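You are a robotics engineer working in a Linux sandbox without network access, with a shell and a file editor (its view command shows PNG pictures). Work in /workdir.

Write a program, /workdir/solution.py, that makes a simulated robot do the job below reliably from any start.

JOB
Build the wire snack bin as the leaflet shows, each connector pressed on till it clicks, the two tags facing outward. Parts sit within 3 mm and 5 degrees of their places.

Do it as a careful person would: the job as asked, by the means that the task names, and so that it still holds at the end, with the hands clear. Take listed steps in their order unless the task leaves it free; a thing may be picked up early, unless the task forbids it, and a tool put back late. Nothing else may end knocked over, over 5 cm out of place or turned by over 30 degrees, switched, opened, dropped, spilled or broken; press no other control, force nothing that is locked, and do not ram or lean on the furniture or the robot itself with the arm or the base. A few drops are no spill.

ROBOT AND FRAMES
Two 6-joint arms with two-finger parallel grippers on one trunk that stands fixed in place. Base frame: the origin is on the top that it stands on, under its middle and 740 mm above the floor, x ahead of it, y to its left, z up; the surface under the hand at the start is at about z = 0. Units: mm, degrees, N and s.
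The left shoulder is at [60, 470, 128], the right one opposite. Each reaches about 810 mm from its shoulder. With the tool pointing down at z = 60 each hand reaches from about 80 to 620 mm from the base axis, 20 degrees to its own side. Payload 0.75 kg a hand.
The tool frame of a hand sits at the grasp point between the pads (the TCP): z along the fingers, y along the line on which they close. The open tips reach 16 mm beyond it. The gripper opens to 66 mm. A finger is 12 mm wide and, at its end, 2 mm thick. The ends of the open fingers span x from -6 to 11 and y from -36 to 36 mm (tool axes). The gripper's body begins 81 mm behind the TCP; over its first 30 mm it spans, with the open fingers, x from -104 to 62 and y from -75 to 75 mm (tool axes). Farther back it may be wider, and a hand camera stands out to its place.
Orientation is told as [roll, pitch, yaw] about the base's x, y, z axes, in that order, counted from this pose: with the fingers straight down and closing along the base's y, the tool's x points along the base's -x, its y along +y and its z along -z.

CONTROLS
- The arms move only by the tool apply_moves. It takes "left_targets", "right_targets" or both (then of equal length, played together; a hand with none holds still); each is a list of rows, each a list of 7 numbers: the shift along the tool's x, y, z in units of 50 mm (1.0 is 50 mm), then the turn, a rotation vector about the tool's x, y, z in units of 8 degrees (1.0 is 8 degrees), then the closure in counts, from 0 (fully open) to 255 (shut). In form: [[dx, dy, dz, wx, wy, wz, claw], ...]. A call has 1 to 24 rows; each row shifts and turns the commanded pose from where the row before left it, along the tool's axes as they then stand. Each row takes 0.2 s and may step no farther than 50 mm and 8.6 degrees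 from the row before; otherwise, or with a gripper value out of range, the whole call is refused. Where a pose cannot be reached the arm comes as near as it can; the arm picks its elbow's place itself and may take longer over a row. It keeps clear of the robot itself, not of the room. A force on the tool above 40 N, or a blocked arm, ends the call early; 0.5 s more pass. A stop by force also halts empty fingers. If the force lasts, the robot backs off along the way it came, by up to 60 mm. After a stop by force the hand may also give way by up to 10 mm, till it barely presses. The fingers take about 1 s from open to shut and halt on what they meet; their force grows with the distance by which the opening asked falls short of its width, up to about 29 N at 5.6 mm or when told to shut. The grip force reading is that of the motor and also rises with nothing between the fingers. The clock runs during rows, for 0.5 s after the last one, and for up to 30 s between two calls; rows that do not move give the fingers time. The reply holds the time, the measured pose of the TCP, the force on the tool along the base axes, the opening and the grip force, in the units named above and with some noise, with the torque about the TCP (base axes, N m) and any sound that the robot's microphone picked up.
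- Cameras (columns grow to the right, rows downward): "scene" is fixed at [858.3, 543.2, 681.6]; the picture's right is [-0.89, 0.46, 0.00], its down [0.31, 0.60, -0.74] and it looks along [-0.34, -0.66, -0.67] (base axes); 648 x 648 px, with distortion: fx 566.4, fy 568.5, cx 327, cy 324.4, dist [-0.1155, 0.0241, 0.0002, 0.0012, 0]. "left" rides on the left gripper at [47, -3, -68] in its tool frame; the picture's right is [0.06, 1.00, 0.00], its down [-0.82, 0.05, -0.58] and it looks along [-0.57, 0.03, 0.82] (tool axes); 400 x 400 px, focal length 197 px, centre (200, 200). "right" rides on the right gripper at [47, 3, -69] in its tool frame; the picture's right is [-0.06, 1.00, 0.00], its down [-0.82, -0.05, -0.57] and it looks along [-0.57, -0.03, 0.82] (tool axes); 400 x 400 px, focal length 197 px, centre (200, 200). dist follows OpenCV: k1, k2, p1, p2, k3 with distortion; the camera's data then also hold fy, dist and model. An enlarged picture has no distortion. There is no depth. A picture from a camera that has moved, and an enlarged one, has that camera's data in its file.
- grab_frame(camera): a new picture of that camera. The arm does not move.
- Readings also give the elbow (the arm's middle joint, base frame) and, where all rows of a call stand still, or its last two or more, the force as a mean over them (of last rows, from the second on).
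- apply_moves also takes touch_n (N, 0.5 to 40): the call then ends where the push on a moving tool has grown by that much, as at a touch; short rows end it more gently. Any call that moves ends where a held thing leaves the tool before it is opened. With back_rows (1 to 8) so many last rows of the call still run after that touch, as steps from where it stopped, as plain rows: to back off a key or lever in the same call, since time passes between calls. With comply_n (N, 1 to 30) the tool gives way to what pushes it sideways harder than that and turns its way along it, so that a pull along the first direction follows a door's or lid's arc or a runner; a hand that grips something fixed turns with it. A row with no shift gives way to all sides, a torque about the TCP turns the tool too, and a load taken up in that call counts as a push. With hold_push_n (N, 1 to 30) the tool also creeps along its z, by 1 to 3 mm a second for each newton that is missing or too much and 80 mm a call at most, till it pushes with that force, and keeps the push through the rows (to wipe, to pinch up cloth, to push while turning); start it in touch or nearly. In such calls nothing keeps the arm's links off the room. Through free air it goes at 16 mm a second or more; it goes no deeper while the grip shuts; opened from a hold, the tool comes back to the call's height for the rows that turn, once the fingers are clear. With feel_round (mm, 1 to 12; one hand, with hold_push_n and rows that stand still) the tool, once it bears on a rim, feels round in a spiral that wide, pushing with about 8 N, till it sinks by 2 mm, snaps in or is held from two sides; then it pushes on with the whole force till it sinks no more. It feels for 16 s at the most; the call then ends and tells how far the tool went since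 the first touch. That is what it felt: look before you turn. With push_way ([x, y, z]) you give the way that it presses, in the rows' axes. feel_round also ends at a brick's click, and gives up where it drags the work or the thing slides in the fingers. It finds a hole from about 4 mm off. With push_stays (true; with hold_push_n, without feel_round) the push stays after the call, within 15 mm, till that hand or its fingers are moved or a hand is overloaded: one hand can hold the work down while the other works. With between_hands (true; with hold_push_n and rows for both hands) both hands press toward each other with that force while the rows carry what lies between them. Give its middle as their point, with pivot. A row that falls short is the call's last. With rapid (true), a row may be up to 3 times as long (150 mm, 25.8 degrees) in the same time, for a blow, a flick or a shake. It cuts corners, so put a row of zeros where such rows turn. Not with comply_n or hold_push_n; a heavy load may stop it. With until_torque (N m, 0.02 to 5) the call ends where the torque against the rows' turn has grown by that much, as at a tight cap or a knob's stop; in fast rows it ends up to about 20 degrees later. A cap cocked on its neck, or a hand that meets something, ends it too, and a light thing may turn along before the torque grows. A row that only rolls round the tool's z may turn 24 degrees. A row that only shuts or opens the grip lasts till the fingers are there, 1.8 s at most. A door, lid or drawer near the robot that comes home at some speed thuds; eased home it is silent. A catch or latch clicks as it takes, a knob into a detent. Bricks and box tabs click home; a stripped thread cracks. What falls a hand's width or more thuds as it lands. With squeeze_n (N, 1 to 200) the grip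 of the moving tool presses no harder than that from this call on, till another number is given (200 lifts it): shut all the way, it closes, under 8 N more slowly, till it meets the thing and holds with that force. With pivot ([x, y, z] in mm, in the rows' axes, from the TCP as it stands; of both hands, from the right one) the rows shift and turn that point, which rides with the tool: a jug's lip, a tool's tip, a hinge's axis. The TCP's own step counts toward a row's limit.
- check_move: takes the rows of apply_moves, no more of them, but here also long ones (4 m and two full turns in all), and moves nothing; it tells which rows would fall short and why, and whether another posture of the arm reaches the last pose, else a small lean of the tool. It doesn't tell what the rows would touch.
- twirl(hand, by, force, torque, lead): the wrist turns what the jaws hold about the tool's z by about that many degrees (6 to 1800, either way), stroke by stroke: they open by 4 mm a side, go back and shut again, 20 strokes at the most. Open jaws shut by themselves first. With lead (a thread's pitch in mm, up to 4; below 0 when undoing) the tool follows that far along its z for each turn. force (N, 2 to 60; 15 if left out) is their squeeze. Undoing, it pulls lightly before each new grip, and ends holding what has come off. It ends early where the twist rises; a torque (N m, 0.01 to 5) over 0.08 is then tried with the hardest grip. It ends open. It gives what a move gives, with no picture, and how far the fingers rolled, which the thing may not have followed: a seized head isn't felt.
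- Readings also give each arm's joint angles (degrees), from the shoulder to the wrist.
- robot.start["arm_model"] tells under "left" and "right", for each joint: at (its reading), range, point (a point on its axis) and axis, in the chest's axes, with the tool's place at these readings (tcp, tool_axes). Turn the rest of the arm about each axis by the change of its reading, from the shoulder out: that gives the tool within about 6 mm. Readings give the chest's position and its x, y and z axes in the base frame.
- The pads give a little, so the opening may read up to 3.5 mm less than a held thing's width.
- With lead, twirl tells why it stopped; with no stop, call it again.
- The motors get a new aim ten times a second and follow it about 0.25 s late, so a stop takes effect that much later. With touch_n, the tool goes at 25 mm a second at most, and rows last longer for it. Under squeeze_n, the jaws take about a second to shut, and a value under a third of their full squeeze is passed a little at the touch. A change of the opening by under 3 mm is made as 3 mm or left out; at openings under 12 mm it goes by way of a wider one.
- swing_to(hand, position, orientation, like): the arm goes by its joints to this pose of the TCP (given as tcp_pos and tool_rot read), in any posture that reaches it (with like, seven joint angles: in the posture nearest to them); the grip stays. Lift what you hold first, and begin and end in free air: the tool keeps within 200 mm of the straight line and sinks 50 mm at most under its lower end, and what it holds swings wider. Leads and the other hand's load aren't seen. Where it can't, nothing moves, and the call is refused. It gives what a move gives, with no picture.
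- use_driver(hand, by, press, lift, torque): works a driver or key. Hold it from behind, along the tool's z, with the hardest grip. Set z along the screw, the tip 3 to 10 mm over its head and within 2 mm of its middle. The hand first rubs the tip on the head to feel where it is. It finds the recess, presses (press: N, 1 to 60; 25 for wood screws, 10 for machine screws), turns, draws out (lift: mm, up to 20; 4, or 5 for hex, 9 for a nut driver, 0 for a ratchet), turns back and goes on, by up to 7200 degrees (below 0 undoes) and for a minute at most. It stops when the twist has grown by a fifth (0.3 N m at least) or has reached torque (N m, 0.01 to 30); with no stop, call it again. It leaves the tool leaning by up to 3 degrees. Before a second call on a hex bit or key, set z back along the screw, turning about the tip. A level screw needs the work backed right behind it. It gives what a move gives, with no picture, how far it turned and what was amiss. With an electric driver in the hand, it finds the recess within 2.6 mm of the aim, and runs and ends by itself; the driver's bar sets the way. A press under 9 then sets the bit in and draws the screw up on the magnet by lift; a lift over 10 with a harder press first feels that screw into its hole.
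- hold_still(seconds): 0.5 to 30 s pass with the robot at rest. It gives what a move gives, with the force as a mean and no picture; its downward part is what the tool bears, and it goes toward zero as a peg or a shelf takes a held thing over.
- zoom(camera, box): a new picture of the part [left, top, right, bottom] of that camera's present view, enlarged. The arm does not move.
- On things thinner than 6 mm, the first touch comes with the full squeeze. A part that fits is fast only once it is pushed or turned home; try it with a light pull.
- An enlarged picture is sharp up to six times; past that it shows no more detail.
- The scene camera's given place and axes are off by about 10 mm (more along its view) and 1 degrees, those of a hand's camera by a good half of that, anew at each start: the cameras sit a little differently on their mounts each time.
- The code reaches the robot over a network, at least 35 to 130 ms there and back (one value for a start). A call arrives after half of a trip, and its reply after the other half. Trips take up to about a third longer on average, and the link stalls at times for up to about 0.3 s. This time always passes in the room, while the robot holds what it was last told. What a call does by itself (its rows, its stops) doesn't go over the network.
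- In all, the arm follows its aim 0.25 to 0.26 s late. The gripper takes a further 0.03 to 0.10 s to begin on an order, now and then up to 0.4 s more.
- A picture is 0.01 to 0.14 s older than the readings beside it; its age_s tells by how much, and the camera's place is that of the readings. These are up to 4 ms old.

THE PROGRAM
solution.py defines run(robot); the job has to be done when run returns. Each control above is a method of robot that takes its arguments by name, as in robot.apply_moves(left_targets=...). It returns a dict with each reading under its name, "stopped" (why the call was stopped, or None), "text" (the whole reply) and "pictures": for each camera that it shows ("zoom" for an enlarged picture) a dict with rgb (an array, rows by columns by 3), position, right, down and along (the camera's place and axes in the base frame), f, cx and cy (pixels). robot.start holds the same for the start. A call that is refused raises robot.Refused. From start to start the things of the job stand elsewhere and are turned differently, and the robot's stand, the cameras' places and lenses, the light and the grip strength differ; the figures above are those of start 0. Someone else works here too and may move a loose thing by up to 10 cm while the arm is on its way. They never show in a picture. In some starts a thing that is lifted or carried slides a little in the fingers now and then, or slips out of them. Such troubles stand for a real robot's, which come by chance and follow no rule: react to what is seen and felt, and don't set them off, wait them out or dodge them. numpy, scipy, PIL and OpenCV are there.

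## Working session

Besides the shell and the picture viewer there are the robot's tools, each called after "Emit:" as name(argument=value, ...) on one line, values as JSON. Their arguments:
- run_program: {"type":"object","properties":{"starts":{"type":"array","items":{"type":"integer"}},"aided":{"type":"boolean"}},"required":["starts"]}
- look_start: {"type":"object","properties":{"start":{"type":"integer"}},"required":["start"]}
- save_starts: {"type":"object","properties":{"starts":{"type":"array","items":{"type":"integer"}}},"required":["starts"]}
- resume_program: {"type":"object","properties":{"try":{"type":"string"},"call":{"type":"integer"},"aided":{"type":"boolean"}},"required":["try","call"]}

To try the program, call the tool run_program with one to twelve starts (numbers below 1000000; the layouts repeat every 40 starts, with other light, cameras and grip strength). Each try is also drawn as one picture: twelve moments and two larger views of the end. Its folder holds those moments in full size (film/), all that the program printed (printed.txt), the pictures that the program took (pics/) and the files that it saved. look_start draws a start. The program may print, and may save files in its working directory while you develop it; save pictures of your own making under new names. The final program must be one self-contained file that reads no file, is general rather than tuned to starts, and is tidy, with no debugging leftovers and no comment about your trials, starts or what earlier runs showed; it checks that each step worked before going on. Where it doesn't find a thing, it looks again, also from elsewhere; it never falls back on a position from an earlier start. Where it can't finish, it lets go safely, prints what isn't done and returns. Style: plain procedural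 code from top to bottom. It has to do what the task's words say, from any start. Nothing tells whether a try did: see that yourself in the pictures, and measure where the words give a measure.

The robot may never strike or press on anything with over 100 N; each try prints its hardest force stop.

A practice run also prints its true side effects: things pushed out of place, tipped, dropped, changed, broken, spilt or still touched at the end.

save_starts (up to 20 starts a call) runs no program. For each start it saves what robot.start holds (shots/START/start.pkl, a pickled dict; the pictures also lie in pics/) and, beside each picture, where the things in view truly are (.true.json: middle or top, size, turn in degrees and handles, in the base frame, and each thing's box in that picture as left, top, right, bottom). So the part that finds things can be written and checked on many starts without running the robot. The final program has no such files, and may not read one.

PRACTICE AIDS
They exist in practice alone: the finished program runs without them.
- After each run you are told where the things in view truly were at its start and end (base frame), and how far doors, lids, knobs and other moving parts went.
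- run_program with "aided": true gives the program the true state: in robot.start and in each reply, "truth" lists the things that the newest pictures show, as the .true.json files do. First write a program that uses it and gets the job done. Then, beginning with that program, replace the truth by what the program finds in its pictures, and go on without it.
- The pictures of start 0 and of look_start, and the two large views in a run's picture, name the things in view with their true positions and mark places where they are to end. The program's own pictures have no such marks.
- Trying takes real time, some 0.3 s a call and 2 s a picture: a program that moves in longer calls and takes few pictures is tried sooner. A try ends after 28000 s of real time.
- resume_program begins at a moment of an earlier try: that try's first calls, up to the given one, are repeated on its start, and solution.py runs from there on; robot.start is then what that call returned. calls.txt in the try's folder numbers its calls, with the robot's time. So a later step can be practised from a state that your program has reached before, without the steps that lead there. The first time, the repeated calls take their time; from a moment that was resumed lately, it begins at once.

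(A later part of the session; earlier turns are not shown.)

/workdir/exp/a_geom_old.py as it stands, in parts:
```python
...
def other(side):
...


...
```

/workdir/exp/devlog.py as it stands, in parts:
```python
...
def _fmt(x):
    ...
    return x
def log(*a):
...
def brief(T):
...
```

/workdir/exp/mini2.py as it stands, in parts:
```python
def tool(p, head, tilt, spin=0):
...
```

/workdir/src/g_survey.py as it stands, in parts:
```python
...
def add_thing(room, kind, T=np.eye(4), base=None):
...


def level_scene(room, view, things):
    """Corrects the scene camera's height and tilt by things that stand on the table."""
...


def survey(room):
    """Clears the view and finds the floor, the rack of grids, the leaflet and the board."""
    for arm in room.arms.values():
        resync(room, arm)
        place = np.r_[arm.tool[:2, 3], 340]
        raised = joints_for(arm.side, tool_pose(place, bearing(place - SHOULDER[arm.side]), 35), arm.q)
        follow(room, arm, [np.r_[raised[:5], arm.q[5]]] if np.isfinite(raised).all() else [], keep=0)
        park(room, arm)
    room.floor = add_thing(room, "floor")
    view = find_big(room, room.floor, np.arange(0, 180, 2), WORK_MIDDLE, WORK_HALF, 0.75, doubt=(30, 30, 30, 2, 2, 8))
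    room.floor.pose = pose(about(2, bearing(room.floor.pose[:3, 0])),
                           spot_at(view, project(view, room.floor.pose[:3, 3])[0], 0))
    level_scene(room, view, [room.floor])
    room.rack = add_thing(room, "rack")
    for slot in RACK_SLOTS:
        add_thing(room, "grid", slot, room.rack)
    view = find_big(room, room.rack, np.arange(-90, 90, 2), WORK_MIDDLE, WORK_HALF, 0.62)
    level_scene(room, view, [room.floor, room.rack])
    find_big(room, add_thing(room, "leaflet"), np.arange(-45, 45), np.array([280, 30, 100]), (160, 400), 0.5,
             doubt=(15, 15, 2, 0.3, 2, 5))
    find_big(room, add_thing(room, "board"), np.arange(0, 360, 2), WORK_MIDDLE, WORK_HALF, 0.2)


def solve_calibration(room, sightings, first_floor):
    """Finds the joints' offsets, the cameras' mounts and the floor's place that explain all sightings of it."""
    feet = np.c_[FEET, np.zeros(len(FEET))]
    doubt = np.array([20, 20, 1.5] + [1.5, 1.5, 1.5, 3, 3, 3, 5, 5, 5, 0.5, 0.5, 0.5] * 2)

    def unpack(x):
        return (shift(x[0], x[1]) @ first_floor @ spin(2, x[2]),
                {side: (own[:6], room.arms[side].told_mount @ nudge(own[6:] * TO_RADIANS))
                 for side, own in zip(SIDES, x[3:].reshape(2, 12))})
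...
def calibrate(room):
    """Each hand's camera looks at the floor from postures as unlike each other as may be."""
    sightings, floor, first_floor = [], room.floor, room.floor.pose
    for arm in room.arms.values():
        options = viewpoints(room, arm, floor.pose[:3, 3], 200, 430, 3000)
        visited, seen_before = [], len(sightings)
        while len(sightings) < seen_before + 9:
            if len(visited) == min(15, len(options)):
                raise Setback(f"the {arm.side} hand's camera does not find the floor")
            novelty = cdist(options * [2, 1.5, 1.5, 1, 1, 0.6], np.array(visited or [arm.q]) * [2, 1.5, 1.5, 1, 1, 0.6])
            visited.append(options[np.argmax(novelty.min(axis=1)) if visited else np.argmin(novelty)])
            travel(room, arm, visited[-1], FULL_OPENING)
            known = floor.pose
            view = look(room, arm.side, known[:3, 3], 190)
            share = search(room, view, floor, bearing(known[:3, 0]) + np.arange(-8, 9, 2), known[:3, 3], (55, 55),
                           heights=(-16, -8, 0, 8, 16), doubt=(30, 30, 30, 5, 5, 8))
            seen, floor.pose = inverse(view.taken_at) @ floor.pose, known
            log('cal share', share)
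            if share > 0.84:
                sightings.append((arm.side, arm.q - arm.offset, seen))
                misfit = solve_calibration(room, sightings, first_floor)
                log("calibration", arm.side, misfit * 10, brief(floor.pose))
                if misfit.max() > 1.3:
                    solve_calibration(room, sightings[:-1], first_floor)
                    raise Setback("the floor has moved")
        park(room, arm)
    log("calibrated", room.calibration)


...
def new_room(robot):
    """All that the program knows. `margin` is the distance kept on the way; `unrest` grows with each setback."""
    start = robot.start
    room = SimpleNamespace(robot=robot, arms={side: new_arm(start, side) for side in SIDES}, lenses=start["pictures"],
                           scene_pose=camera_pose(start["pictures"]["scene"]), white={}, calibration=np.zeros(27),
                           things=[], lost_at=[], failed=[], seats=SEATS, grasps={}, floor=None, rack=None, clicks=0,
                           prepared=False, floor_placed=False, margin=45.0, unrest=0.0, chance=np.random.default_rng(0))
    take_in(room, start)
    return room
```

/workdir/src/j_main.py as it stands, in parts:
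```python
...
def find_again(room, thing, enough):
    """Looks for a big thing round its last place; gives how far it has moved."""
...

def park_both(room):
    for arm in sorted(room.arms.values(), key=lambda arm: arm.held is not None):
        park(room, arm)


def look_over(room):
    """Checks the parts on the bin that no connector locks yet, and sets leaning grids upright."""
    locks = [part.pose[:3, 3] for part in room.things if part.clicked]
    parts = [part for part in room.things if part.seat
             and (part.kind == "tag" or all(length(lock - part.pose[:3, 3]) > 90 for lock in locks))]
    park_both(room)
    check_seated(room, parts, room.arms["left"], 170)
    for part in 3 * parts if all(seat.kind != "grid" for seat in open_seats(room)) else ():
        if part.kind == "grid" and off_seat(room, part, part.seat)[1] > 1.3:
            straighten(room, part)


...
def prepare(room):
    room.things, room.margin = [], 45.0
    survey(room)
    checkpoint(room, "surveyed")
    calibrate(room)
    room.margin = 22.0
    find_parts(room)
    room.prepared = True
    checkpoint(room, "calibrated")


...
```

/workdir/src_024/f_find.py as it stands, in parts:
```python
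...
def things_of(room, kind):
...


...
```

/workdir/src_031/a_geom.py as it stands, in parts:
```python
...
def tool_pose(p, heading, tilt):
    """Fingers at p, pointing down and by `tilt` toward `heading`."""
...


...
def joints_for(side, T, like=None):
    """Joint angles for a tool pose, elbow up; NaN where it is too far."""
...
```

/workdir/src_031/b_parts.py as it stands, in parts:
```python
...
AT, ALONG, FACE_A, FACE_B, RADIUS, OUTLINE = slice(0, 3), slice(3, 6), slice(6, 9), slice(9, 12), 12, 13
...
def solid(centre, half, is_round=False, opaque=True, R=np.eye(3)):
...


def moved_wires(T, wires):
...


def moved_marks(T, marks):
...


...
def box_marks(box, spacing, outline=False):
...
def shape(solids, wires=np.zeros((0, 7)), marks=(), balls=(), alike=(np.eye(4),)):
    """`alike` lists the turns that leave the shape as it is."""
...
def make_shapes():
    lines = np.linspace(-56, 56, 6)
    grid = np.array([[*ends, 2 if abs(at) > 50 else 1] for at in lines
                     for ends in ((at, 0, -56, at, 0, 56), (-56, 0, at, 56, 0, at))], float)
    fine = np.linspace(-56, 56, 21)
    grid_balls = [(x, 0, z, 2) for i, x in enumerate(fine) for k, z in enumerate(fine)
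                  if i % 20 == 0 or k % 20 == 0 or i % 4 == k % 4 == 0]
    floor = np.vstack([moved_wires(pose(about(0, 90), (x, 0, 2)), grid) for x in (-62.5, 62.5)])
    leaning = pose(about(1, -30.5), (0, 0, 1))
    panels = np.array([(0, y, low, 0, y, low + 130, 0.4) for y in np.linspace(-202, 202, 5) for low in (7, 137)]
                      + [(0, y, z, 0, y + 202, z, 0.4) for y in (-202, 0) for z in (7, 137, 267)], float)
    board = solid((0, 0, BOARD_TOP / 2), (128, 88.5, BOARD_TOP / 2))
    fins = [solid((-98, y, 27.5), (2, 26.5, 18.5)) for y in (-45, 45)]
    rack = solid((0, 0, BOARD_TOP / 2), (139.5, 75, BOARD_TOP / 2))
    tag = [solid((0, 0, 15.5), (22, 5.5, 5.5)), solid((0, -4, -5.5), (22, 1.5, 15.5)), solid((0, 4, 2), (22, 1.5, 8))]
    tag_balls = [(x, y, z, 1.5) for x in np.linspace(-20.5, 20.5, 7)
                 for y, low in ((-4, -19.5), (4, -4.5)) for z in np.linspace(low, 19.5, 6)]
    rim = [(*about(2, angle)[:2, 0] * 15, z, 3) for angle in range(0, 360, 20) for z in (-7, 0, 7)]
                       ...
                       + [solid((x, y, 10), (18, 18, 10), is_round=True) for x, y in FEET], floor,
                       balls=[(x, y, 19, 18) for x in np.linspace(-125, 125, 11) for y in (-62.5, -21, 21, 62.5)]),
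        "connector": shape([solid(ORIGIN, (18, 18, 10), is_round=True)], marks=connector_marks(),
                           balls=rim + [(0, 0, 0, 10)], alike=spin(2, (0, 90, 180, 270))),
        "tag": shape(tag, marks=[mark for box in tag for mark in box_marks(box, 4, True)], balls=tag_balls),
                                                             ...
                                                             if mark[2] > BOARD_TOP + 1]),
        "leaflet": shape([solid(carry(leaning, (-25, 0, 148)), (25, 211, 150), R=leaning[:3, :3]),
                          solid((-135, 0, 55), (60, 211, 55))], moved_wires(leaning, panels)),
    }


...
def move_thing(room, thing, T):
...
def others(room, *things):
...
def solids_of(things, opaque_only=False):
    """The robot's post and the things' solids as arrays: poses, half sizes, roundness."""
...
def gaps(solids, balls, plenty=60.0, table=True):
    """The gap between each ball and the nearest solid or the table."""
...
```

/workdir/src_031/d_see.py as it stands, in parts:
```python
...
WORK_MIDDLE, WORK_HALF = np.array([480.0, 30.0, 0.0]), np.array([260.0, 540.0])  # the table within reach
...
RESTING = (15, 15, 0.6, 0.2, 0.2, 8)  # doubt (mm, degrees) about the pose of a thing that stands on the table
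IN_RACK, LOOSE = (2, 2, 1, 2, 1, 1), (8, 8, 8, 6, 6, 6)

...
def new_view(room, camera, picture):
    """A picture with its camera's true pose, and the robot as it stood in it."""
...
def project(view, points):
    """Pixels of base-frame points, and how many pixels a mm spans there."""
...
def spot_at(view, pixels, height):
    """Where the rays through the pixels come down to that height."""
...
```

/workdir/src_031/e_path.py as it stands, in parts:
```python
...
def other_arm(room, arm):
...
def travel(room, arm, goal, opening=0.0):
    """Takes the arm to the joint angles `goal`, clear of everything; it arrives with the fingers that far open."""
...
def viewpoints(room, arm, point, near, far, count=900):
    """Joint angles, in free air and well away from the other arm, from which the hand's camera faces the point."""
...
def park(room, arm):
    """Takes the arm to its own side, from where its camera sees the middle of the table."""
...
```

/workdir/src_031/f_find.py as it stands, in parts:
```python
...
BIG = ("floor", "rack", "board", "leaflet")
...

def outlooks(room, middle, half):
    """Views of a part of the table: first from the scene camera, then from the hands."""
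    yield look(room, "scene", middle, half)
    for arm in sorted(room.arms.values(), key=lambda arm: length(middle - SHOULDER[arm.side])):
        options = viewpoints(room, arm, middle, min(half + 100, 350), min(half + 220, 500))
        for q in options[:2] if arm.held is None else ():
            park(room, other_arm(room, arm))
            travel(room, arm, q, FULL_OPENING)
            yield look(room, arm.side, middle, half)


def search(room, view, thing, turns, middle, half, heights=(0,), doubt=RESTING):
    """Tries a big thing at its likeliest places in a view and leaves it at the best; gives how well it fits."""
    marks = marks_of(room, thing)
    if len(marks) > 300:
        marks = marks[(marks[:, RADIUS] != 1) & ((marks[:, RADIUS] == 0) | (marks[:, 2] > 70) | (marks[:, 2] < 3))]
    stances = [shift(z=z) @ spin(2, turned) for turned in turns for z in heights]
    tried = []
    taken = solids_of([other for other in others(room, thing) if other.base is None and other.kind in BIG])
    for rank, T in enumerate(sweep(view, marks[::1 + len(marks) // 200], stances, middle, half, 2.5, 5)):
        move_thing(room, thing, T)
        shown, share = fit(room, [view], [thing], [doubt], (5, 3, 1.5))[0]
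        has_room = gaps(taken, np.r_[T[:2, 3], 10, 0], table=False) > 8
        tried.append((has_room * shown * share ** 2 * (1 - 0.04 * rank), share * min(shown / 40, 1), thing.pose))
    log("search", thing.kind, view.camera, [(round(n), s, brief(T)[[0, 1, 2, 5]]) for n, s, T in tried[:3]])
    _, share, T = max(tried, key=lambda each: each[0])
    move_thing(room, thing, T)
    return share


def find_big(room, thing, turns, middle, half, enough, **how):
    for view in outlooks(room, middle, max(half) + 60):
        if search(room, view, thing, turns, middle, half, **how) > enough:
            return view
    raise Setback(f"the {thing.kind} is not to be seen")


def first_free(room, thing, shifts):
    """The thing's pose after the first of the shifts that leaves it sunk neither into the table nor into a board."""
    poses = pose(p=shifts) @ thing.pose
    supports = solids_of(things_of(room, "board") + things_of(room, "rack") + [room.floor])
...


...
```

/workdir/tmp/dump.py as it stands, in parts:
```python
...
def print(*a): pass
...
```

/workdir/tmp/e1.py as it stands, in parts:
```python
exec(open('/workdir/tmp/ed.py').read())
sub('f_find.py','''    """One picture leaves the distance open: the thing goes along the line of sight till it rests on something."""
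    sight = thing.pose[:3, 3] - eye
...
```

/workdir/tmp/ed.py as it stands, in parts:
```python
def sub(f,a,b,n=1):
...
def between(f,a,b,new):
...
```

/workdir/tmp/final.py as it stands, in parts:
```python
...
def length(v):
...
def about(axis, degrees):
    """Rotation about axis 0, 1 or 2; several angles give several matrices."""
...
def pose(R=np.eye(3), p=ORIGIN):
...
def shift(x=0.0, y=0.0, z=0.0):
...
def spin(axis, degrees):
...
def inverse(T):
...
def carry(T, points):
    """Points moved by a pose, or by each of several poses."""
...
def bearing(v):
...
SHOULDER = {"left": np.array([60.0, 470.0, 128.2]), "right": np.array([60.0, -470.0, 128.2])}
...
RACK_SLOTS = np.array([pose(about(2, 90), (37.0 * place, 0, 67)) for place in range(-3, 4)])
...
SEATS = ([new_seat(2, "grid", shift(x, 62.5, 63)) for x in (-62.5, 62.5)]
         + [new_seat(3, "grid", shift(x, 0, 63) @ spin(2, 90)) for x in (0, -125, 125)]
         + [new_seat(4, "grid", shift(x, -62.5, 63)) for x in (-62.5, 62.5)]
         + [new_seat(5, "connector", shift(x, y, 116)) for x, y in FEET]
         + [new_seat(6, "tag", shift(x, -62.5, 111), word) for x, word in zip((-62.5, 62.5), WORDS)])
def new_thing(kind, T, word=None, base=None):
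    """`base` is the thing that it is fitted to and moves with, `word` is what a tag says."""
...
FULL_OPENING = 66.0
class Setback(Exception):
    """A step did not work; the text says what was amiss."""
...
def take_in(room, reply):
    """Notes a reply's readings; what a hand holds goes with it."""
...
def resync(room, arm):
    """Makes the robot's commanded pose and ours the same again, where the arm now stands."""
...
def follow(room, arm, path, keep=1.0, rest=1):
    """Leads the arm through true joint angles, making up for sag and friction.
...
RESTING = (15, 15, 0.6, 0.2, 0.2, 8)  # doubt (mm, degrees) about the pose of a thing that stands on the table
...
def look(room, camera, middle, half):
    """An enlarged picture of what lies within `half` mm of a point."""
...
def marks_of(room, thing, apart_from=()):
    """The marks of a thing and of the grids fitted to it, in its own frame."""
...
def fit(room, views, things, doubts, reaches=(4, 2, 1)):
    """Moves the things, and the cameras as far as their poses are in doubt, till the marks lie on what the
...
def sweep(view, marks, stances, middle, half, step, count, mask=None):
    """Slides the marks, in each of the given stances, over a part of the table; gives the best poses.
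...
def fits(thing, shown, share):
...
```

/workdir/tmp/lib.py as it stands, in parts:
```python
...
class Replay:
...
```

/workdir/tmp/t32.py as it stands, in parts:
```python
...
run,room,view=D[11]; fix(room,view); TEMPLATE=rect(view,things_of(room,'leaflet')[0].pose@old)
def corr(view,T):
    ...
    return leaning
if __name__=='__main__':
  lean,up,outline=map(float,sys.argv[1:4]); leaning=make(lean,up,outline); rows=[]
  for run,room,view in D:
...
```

```bash
cd /workdir && python3 - <<'P'
exec(open('tmp/ed.py').read())
sub('b_parts.py','''    leaning = pose(about(1, -30.5), (0, 0, 1))
''','''    leaning = pose(about(1, -31), (0, 0, 5.5))
    sheet = np.array(box_marks(solid((-1.5, 0, 148.5), (1.5, 210.5, 149.5)), 16, True), float)
    leaflet = [solid(carry(leaning, (-25, 0, 146)), (25, 211, 152), R=leaning[:3, :3]),
               solid(carry(leaning, (-15, 0, 260)), (27, 224, 52), opaque=False, R=leaning[:3, :3]),
               solid((-135, 0, 55), (60, 211, 55), opaque=False)]
''')
between('b_parts.py','''        "leaflet": shape(''','''    }
''','''        "leaflet": shape(leaflet, moved_wires(leaning, panels), moved_marks(leaning, sheet)),
        "unseen": shape([solid((480, 30, 65), (260, 540, 65), opaque=False),  # where things may stand at all
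                         solid((210, 25, 132), (160, 330, 132), opaque=False)]),
''')
between('f_find.py','def outlooks(','def first_free(','''def outlooks(room, middle, half):
    """Views of a part of the table: first from the scene camera, then from the hands."""
    park_both(room)
    yield look(room, "scene", middle, half)
    for arm in sorted(room.arms.values(), key=lambda arm: length(middle - SHOULDER[arm.side])):
        options = viewpoints(room, arm, middle, min(half + 100, 350), min(half + 220, 500))
        for q in options[:2] if arm.held is None else ():
            park(room, other_arm(room, arm))
            travel(room, arm, q, FULL_OPENING)
            yield look(room, arm.side, middle, half)


def search(room, view, thing, turns, middle, half, enough, heights=(0,), doubt=RESTING):
    """Tries a big thing at its likeliest places in a view and leaves it at the best; tells whether enough of it fits."""
    marks = marks_of(room, thing)
    if len(marks) > 300:
        marks = marks[(marks[:, RADIUS] != 1) & ((marks[:, RADIUS] == 0) | (marks[:, 2] > 70) | (marks[:, 2] < 3))]
    stances = [shift(z=z) @ spin(2, turned) for turned in turns for z in heights]
    taken = solids_of([other for other in others(room, thing) if other.base is None and other.kind in BIG])
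    best = SimpleNamespace(score=-1, share=0)
    for rank, T in enumerate(sweep(view, marks[::1 + len(marks) // 200], stances, middle, half, 2.5, 24)):
        if rank >= 5 and best.share > enough:
            break
        move_thing(room, thing, T)
        shown, share = fit(room, [view], [thing], [doubt], (5, 3, 1.5))[0]
        score = (gaps(taken, np.r_[T[:2, 3], 10, 0], table=False) > 8) * shown * share ** 2 * 0.96 ** rank
        if score > best.score:
            best = SimpleNamespace(score=score, share=share * min(shown / 40, 1), pose=thing.pose)
    log("search", thing.kind, view.camera, rank, best.score, best.share, brief(best.pose))
    move_thing(room, thing, best.pose)
    return best.share > enough


def find_big(room, thing, turns, middle, half, enough, doubt=RESTING):
    for view in outlooks(room, middle, max(half) + 60):
        if search(room, view, thing, turns, middle, half, enough, doubt=doubt):
            return view
    raise Setback(f"the {thing.kind} is not to be seen")


''')
between('j_main.py','def park_both(','def look_over(','')
s=open('src/e_path.py').read()
open('src/e_path.py','w').write(s+'''

def park_both(room):
    for arm in sorted(room.arms.values(), key=lambda arm: arm.held is not None):
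        park(room, arm)
''')
sub('g_survey.py','''            share = search(room, view, floor, bearing(known[:3, 0]) + np.arange(-8, 9, 2), known[:3, 3], (55, 55),
                           heights=(-16, -8, 0, 8, 16), doubt=(30, 30, 30, 5, 5, 8))
            seen, floor.pose = inverse(view.taken_at) @ floor.pose, known
            log('cal share', share)
            if share > 0.84:
''','''            found = search(room, view, floor, bearing(known[:3, 0]) + np.arange(-8, 9, 2), known[:3, 3], (55, 55), 0.84,
                           heights=(-16, -8, 0, 8, 16), doubt=(30, 30, 30, 5, 5, 8))
            seen, floor.pose = inverse(view.taken_at) @ floor.pose, known
            if found:
''')
P
grep -n "search(\|outlooks(\|find_big(\|find_again(" src/*.py | cut -c1-170; grep -n "search floor scene" runs/0{27,28,29,30,31}_start*/log.txt | awk -F: '!s[$1]++' | sed 's/runs.//; s/.log.txt//' | cut -c1-90 | sort -k6 | awk '{print $1,$5,$6}' | tr '\n' ' '
```

```text
src/f_find.py:15:def outlooks(room, middle, half):
src/f_find.py:27:def search(room, view, thing, turns, middle, half, enough, heights=(0,), doubt=RESTING):
src/f_find.py:48:def find_big(room, thing, turns, middle, half, enough, doubt=RESTING):
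src/f_find.py:49:    for view in outlooks(room, middle, max(half) + 60):
src/f_find.py:50:        if search(room, view, thing, turns, middle, half, enough, doubt=doubt):
src/g_survey.py:27:    view = find_big(room, room.floor, np.arange(0, 180, 2), WORK_MIDDLE, WORK_HALF, 0.75, doubt=(30, 30, 30, 2, 2, 8))
src/g_survey.py:34:    view = find_big(room, room.rack, np.arange(-90, 90, 2), WORK_MIDDLE, WORK_HALF, 0.62)
src/g_survey.py:36:    find_big(room, add_thing(room, "leaflet"), np.arange(-45, 45), np.array([280, 30, 100]), (160, 400), 0.5,
src/g_survey.py:38:    find_big(room, add_thing(room, "board"), np.arange(0, 360, 2), WORK_MIDDLE, WORK_HALF, 0.2)
src/g_survey.py:87:            found = search(room, view, floor, bearing(known[:3, 0]) + np.arange(-8, 9, 2), known[:3, 3], (55, 55), 0.84,
src/g_survey.py:104:    areas = [(outlooks(room, middle, 225), middle) for middle in middles]
src/j_main.py:36:def find_again(room, thing, enough):
src/j_main.py:40:        find_big(room, thing, bearing(known[:3, 0]) + np.arange(-60, 61, 2), known[:3, 3], (130, 130), enough)
src/j_main.py:87:    if find_again(room, room.floor, 0.65) > 12:
src/j_main.py:93:        find_again(room, room.rack, 0.62)
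src/j_main.py:94:    find_again(room, things_of(room, "board")[0], 0.2)
src/j_main.py:113:        find_again(room, room.floor, 0.65)
031_start86:3:[9|16|2] [[44, 0.37, 028_start6:3:[9|16|1] [[328, 0.99, 031_start93:3:[9|16|2] [[321, 0.99, 031_start87:3:[9|15|2] [[326, 0.99, 030_start41:3:[9|13|1] [[319, 0.99, 027_start0:3:[9|15|1] [[329, 0.99, 028_start0:3:[9|17|1] [[329, 0.99, 029_start46:3:[9|12|1] [[339, 1.0, 031_start84:3:[9|12|2] [[338, 1.0, 028_start15:3:[9|13|1] [[341, 1.0, 027_start4:3:[9|13|1] [[339, 1.0, 030_start44:3:[9|13|1] [[340, 1.0, 029_start55:3:[9|14|1] [[340, 1.0, 031_start91:3:[9|16|2] [[337, 1.0, 030_start49:3:[9|14|1] [[340, 1.0, 027_start11:3:[9|14|1] [[340, 1.0, 027_start9:3:[9|15|1] [[337, 1.0, 031_start89:3:[9|13|2] [[339, 1.0, 030_start80:3:[9|11|1] [[332, 1.0, 029_start47:3:[9|13|1] [[332, 1.0, 028_start7:3:[9|13|1] [[339, 1.0, 030_start53:3:[9|11|1] [[340, 1.0, 030_start51:3:[9|13|1] [[337, 1.0, 027_start2:3:[9|14|1] [[336, 1.0, 027_start1:3:[9|15|1] [[340, 1.0, 031_start81:3:[9|13|2] [[337, 1.0, 028_start19:3:[9|16|1] [[340, 1.0, 031_start82:3:[9|16|2] [[340, 1.0, 030_start42:3:[9|12|1] [[340, 1.0, 027_start13:3:[9|14|2] [[339, 1.0, 029_start57:3:[9|11|1] [[339, 1.0, 028_start16:3:[9|15|1] [[327, 1.0, 031_start83:3:[9|12|2] [[338, 1.0, 030_start85:3:[9|11|1] [[333, 1.0, 031_start123:3:[9|15|2] [[338, 1.0, 027_start3:3:[9|15|1] [[338, 1.0, 027_start5:3:[9|12|2] [[338, 1.0, 028_start5:3:[9|12|1] [[338, 1.0, 030_start52:3:[9|14|1] [[335, 1.0, 029_start40:3:[9|11|1] [[333, 1.0, 028_start18:3:[9|13|1] [[340, 1.0, 029_start56:3:[9|12|1] [[338, 1.0, 029_start59:3:[9|12|1] [[340, 1.0, 027_start12:3:[9|15|1] [[339, 1.0, 031_start92:3:[9|16|2] [[341, 1.0, 029_start58:3:[9|14|1] [[339, 1.0, 029_start54:3:[9|11|1] [[338, 1.0, 028_start17:3:[9|13|1] [[337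, 1.0, 028_start14:3:[9|12|1] [[327, 1.0, 029_start45:3:[9|11|1] [[339, 1.0, 027_start10:3:[9|13|1] [[340, 1.0, 028_start10:3:[9|16|1] [[340, 1.0, 030_start90:3:[9|11|1] [[335, 1.0, 029_start50:3:[9|12|1] [[339, 1.0, 031_start94:3:[9|15|2] [[340, 1.0, 030_start43:3:[9|13|1] [[338, 1.0, 027_start8:3:[9|12|1] [[340, 1.0, 028_start8:3:[9|13|1] [[340, 1.0, 029_start48:3:[9|10|1] [[339, 1.0, 030_start88:3:[9|11|1] [[336, 1.0, 
```

```bash
cd /workdir && python3 - <<'P'
exec(open('tmp/ed.py').read())
sub('f_find.py','if rank >= 5 and best.share','if rank == 5 and best.share')
sub('f_find.py','''        score = (gaps(taken, np.r_[T[:2, 3], 10, 0], table=False) > 8) * shown * share ** 2 * 0.96 ** rank
''','''        has_room = gaps(taken, np.r_[T[:2, 3], 10, 0], table=False) > 8
        score = has_room * shown * share ** 2 * (1 - 0.04 * min(rank, 5))
''')
between('g_survey.py','def survey(','def solve_calibration(','''def clear_view(room):
    """Parks the arms; a hand that is low among things not yet seen goes straight up first."""
    for arm in room.arms.values():
        resync(room, arm)
        place = np.r_[arm.tool[:2, 3], 340]
        raised = joints_for(arm.side, tool_pose(place, bearing(place - SHOULDER[arm.side]), 35), arm.q)
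        if things_of(room, "unseen") and arm.tool[2, 3] < 330 and np.isfinite(raised).all():
            follow(room, arm, [np.r_[raised[:5], arm.q[5]]], keep=0)
        park(room, arm)


def survey(room):
    """Finds the floor, the rack of grids, the leaflet and the board."""
    unseen, turns, doubt = new_thing("unseen", np.eye(4)), np.arange(0, 180, 2), (30, 30, 30, 2, 2, 8)
    room.things = [unseen]
    floor = room.floor = add_thing(room, "floor")
    view = find_big(room, floor, turns, WORK_MIDDLE, WORK_HALF, 0.75, doubt)
    if view.camera != "scene":
        view = find_big(room, floor, turns, floor.pose[:3, 3], (130, 130), 0.65, doubt)
    floor.pose = pose(about(2, bearing(floor.pose[:3, 0])), spot_at(view, project(view, floor.pose[:3, 3])[0], 0))
    level_scene(room, view, [floor])
    room.rack = add_thing(room, "rack")
    for slot in RACK_SLOTS:
        add_thing(room, "grid", slot, room.rack)
    view = find_big(room, room.rack, turns - 90, WORK_MIDDLE, WORK_HALF, 0.62)
    level_scene(room, view, [floor, room.rack])
    find_big(room, add_thing(room, "leaflet"), np.arange(-45, 45), np.array([280, 30, 100]), (160, 400), 0.55, LEANING)
    find_big(room, add_thing(room, "board"), np.arange(0, 360, 2), WORK_MIDDLE, WORK_HALF, 0.2)
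    room.things = others(room, unseen)


''')
sub('d_see.py','IN_RACK, LOOSE = (2, 2, 1, 2, 1, 1), (8, 8, 8, 6, 6, 6)','IN_RACK, LOOSE, LEANING = (2, 2, 1, 2, 1, 1), (8, 8, 8, 6, 6, 6), (15, 15, 2, 0.3, 2, 5)')
sub('g_survey.py','''things=[], lost_at=[], failed=[], seats=SEATS, grasps={}, floor=None, rack=None, clicks=0,
                           prepared''','''things=[new_thing("unseen", np.eye(4))], lost_at=[], failed=[], seats=SEATS, grasps={},
                           floor=None, rack=None, clicks=0,
                           prepared''')
sub('j_main.py','''    room.things, room.margin = [], 45.0
    survey(room)''','''    room.margin = 45.0
    clear_view(room)
    survey(room)''')
sub('j_main.py','def find_again(room, thing, enough):','def find_again(room, thing, enough, doubt=RESTING):')
sub('j_main.py','known[:3, 3], (130, 130), enough)','known[:3, 3], (130, 130), enough, doubt)')
P
sed -n 1,219p src/a_geom.py | grep -n "def arm_balls" -A22; grep -n "def add_thing" -A4 src/g_survey.py
```

```text
212:def arm_balls(side, q, hand):
213-    """The whole arm as balls: first those of `hand` (tool frame), then forearm and upper arm."""
214-    T, points, _ = chain(side, q)
215-    shoulder, elbow, wrist = points[..., 1:2, :], points[..., 2:3, :], points[..., 3:4, :]
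216-    shares = np.linspace(0, 1, 7, endpoint=False)[:, None]
217-    links = np.concatenate([wrist + shares * (elbow - wrist), elbow + shares * (shoulder - elbow)], axis=-2)
218-    radii = np.broadcast_to(np.minimum(44 + 3 * np.arange(14.0), 60)[:, None], links.shape[:-1] + (1,))
219-    return np.concatenate([moved_balls(T, hand), np.concatenate([links, radii], axis=-1)], axis=-2)
5:def add_thing(room, kind, T=np.eye(4), base=None):
6-    room.things.append(new_thing(kind, T, base=base))
7-    return room.things[-1]
8-
9-
```

```bash
cd /workdir && python3 - <<'P'
exec(open('tmp/ed.py').read())
sub('j_main.py','def find_again(room, thing, enough, doubt=RESTING):','def find_again(room, thing, enough):')
sub('j_main.py','known[:3, 3], (130, 130), enough, doubt)','known[:3, 3], (130, 130), enough)')
sub('d_see.py','IN_RACK, LOOSE, LEANING = (2, 2, 1, 2, 1, 1), (8, 8, 8, 6, 6, 6), (15, 15, 2, 0.3, 2, 5)','IN_RACK, LOOSE = (2, 2, 1, 2, 1, 1), (8, 8, 8, 6, 6, 6)')
sub('g_survey.py','(160, 400), 0.55, LEANING)','(160, 400), 0.55,\n             (15, 15, 2, 0.3, 2, 5))')
sub('j_main.py','''    room.margin = 45.0
    clear_view''','''    room.things, room.margin = things_of(room, "unseen") or room.things, 45.0
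    clear_view''')
P
cat > tmp/t33.py <<'P'
# replay the scene part of the survey on recorded first views
exec(open('tmp/t32.py').read().replace("if __name__=='__main__':\n  lean","if False:\n  lean"))
leaning=pose(about(1, -31), (0, 0, 5.5))
runs=[d[0] for d in D]; del D
def park_both(room): pass
for run in runs[int(sys.argv[1])::2]:
    R=Replay('runs/'+run,0); room=new_room(R); room.robot=R
    first=[i for i,l in enumerate(R.L) if l[0]=='zoom'][0]
    for i in range(1,first): take_in(room,R.L[i][2])
    def look(room,camera,middle,half):
        assert camera=='scene'
        i=first if half>500 else [k for k in range(first,60) if R.L[k][0]=='zoom' and R.L[k][1]['camera']=='scene'][2]
        R.at=i-1; global last; last=new_view(room,camera,R.zoom()['pictures']['zoom']); VIEWS.append(last); return last
    VIEWS=[]; LOGS=[]
    def log(*a): LOGS.append(a)
    def viewpoints(*a): return []
    t=time.time()
    try: survey(room)
    except Setback as e: print(run,e,[_fmt(a[1:]) for a in LOGS]); continue
    lf=things_of(room,'leaflet')[0]; c=corr(VIEWS[2],lf.pose@leaning)
    print(run,'%.0fs corr %.2f'%(time.time()-t,c),[(a[3],round(float(a[5]),2)) for a in LOGS],brief(lf.pose),flush=True)
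P
(python3 tmp/t33.py 0 > tmp/o1.txt 2>&1 &) ; timeout 570 python3 tmp/t33.py 1 > tmp/o2.txt 2>&1; sleep 8; cat tmp/o1.txt tmp/o2.txt | cut -c1-150
```

```text
027_start0 12s corr 0.99 [(5, 0.99), (5, 0.92), (5, 0.72), (5, 0.47)] [310.9 -41.5   4.5   0.5   0.9  11.8]
027_start10 12s corr 0.98 [(5, 1.0), (5, 0.97), (5, 0.83), (5, 0.49)] [345.4 -37.6   0.6   0.3  -0.2   0.8]
027_start12 11s corr 0.98 [(5, 1.0), (5, 0.96), (5, 0.76), (5, 0.63)] [289.8  30.6  -1.9   0.1   0.4  -2.8]
027_start2 11s corr 0.98 [(5, 1.0), (5, 0.97), (5, 0.85), (5, 0.68)] [278.6 -19.2   3.3  -0.5   0.   -1.2]
027_start4 11s corr 0.94 [(5, 1.0), (5, 0.98), (5, 0.76), (5, 0.52)] [260.5  77.6  -3.2   0.2   0.8   1. ]
027_start8 11s corr 0.97 [(5, 1.0), (5, 0.94), (5, 0.67), (5, 0.68)] [300.7 137.6   1.3   0.4  -0.   13.6]
028_start0 11s corr 0.98 [(5, 0.99), (5, 0.92), (5, 0.71), (5, 0.46)] [310.9 -41.5   4.4   0.5   0.9  11.8]
028_start14 11s corr 0.97 [(5, 1.0), (5, 0.94), (5, 0.74), (5, 0.57)] [339.2  14.4   3.8   0.3   1.1  -1.6]
028_start16 11s corr 0.98 [(5, 1.0), (5, 0.96), (5, 0.82), (5, 0.56)] [339.1 -35.3   4.5   0.2   0.9  -1.4]
028_start18 12s corr 0.98 [(5, 1.0), (5, 0.97), (5, 0.79), (5, 0.58)] [300.3   2.6  -0.1   0.2   0.5  -0.7]
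028_start5 11s corr 0.93 [(5, 1.0), (5, 0.95), (5, 0.86), (5, 0.68)] [303.8 105.9   1.4  -0.4   0.6   9.5]
028_start7 11s corr 0.96 [(5, 1.0), (5, 0.94), (5, 0.8), (5, 0.53)] [290.1  74.4  -1.2   0.    0.    1.5]
029_start40 11s corr 0.98 [(5, 1.0), (5, 0.95), (5, 0.77), (5, 0.6)] [308.3 -12.2   4.7   0.5   0.8  11.2]
029_start46 10s corr 0.98 [(5, 1.0), (5, 0.96), (5, 0.78), (5, 0.54)] [284.5  88.   -0.7   0.1   0.9   2.5]
029_start48 11s corr 0.98 [(5, 1.0), (5, 0.97), (5, 0.83), (5, 0.67)] [302.9 138.4  -0.4  -0.1   0.4  14.6]
029_start54 10s corr 0.99 [(5, 1.0), (5, 0.94), (5, 0.79), (5, 0.64)] [335.5  21.7  -0.6  -0.3   0.6  -2.3]
029_start56 11s corr 0.99 [(5, 1.0), (5, 0.98), (5, 0.74), (5, 0.54)] [345.4 -17.9  -2.4   0.2   0.1  -1. ]
029_start58 12s corr 0.98 [(5, 1.0), (5, 0.96), (5, 0.83), (5, 0.52)] [310.8   3.2   0.2   0.4   0.3  -0.6]
030_start41 12s corr 0.99 [(5, 0.99), (5, 0.96), (5, 0.86), (5, 0.59)] [317.6 -93.6   6.2   0.4   0.9  -8.1]
030_start43 12s corr 0.98 [(5, 1.0), (5, 0.99), (5, 0.73), (5, 0.57)] [366.6 112.5  -2.1  -0.2  -0.5  -2.9]
030_start49 11s corr 0.99 [(5, 1.0), (5, 0.96), (5, 0.82), (5, 0.51)] [267.9 113.7  -0.3   0.    0.2  -4.8]
030_start52 10s corr 0.99 [(5, 1.0), (5, 0.96), (5, 0.86), (5, 0.6)] [277.4  -1.    0.1  -0.2  -0.1  -0.6]
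030_start80 10s corr 0.98 [(5, 1.0), (5, 0.94), (5, 0.83), (5, 0.67)] [274.7 -19.8  11.4  -1.6   0.3  12.8]
030_start88 11s corr 0.97 [(5, 1.0), (5, 0.95), (5, 0.85), (5, 0.66)] [322.5 130.7   3.3   0.6  -0.   15.6]
031_start123 10s corr 0.99 [(5, 1.0), (5, 0.98), (5, 0.83), (5, 0.59)] [334.2 121.6  -1.   -0.   -0.1  -4.5]
031_start82 9s corr 0.98 [(5, 1.0), (5, 0.98), (5, 0.84), (5, 0.65)] [282.7  -9.   -0.6  -0.2   0.4  -2.1]
031_start84 11s corr 0.93 [(5, 1.0), (5, 0.96), (5, 0.79), (5, 0.59)] [254.7  75.4  -0.5   0.   -0.1   1.7]
031_start87 13s corr 0.98 [(5, 0.99), (5, 0.94), (5, 0.76), (5, 0.47)] [291.8  77.1  -0.5   0.2   0.5   0.9]
031_start91 9s corr 0.99 [(5, 1.0), (5, 0.97), (5, 0.84), (5, 0.6)] [251.9  -1.3  -1.8  -0.    0.5  -2.8]
031_start93 9s corr 0.98 [(5, 0.99), (5, 0.92), (5, 0.76), (5, 0.48)] [259.5   1.6   3.6   0.2   1.2   5.8]
027_start1 11s corr 0.98 [(5, 1.0), (5, 0.97), (5, 0.79), (5, 0.66)] [296.8 -94.4  -0.7   0.1   0.3  -7.3]
027_start11 11s corr 0.98 [(5, 1.0), (5, 0.97), (5, 0.84), (5, 0.57)] [254.3   3.2  -1.9   0.2   0.3  -3. ]
027_start13 11s corr 0.98 [(5, 1.0), (5, 0.98), (5, 0.82), (5, 0.55)] [281.3   4.1  -2.2   0.1   0.3   6.3]
027_start3 11s corr 0.96 [(5, 1.0), (5, 0.98), (5, 0.78), (5, 0.53)] [334.7 119.7  -1.6   0.2   0.6  -2.3]
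027_start5 11s corr 0.93 [(5, 1.0), (5, 0.95), (5, 0.86), (5, 0.69)] [303.7 106.    1.1  -0.4   0.6   9.4]
027_start9 11s corr 0.99 [(5, 1.0), (5, 0.94), (5, 0.78), (5, 0.58)] [266.9  89.9  -1.3  -0.1   0.1  -4.4]
028_start10 11s corr 0.98 [(5, 1.0), (5, 0.97), (5, 0.83), (5, 0.5)] [345.4 -37.5   0.6   0.3  -0.2   0.8]
028_start15 10s corr 0.98 [(5, 1.0), (5, 0.97), (5, 0.82), (5, 0.53)] [255.1  76.2  -1.4   0.1   0.5  -1.5]
028_start17 11s corr 0.97 [(5, 1.0), (5, 0.97), (5, 0.78), (5, 0.59)] [341.3 122.4   1.5  -0.2  -0.1  -5.1]
028_start19 12s corr 0.98 [(5, 1.0), (5, 0.95), (5, 0.77), (5, 0.62)] [285.8  -5.9  -1.2   0.2   0.6  -5.8]
028_start6 11s corr 0.99 [(5, 0.99), (5, 0.94), (5, 0.77), (5, 0.57)] [304.2 110.2   4.    0.7   0.4   3. ]
028_start8 11s corr 0.99 [(5, 1.0), (5, 0.95), (5, 0.67), (5, 0.69)] [300.  137.5   1.2   0.3   0.3  13.7]
029_start45 10s corr 0.99 [(5, 1.0), (5, 0.94), (5, 0.79), (5, 0.48)] [317.1  79.8   0.4   0.3   0.3  11.3]
029_start47 10s corr 0.96 [(5, 1.0), (5, 0.96), (5, 0.87), (5, 0.7)] [290.6  96.4   6.7  -0.4   0.7   1.6]
029_start50 11s corr 0.98 [(5, 1.0), (5, 0.99), (5, 0.81), (5, 0.51)] [360.4 -38.6  -1.7   0.3  -0.    1.8]
029_start55 10s corr 0.99 [(5, 1.0), (5, 0.96), (5, 0.83), (5, 0.53)] [272.5  64.9  -1.3  -0.    0.4  -0.2]
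029_start57 11s corr 0.98 [(5, 1.0), (5, 0.97), (5, 0.79), (5, 0.66)] [316.6 103.9   2.4  -0.4   0.4  -4. ]
029_start59 12s corr 0.98 [(5, 1.0), (5, 0.98), (5, 0.78), (5, 0.59)] [302.    1.   -2.8   0.    0.3  -6.2]
030_start42 11s corr 0.98 [(5, 1.0), (5, 0.96), (5, 0.83), (5, 0.62)] [285.6 -34.7  -2.2  -0.1   0.7  -1.2]
030_start44 12s corr 0.93 [(5, 1.0), (5, 0.94), (5, 0.75), (5, 0.5)] [260.7  72.2  -1.6  -0.1   0.5   1.2]
030_start51 12s corr 0.98 [(5, 1.0), (5, 0.97), (5, 0.78), (5, 0.57)] [273.2 -16.3  -1.2  -0.1   0.5  -3.3]
030_start53 9s corr 0.97 [(5, 1.0), (5, 0.94), (5, 0.79), (5, 0.5)] [270.  -17.5  -1.8  -0.    0.3   7.5]
030_start85 9s corr 0.99 [(5, 1.0), (5, 0.94), (5, 0.79), (5, 0.44)] [309.  100.5   5.9   0.7   0.7   9.1]
030_start90 11s corr 0.95 [(5, 1.0), (5, 0.94), (5, 0.77), (5, 0.57)] [347.1 -47.2   0.2  -0.2   0.5   1.1]
031_start81 11s corr 0.99 [(5, 1.0), (5, 0.92), (5, 0.69), (5, 0.55)] [295.  -92.5  -0.9   0.    0.4  -7.7]
031_start83 9s corr 0.98 [(5, 1.0), (5, 0.98), (5, 0.76), (5, 0.54)] [330.   98.7  -1.6  -0.2   0.6  -3.8]
031_start86 the leaflet is not to be seen [['floor', 'scene', 23, 258.41, 0.99, [440.9, -36.9, -16.5, -1.6, 0.9, 100.8]], ['rack', 'scene', 5, 604.92,
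031_start89 12s corr 0.97 [(5, 1.0), (5, 0.97), (5, 0.86), (5, 0.51)] [272.   93.9  -0.3  -0.   -0.1  -4.2]
031_start92 11s corr 0.97 [(5, 1.0), (5, 0.94), (5, 0.82), (5, 0.55)] [289.3  21.8  -2.    0.2  -0.4  -1.6]
031_start94 9s corr 0.98 [(5, 1.0), (5, 0.96), (5, 0.84), (5, 0.63)] [348.6  19.6  -1.7  -0.1   0.3  -1.1]
```

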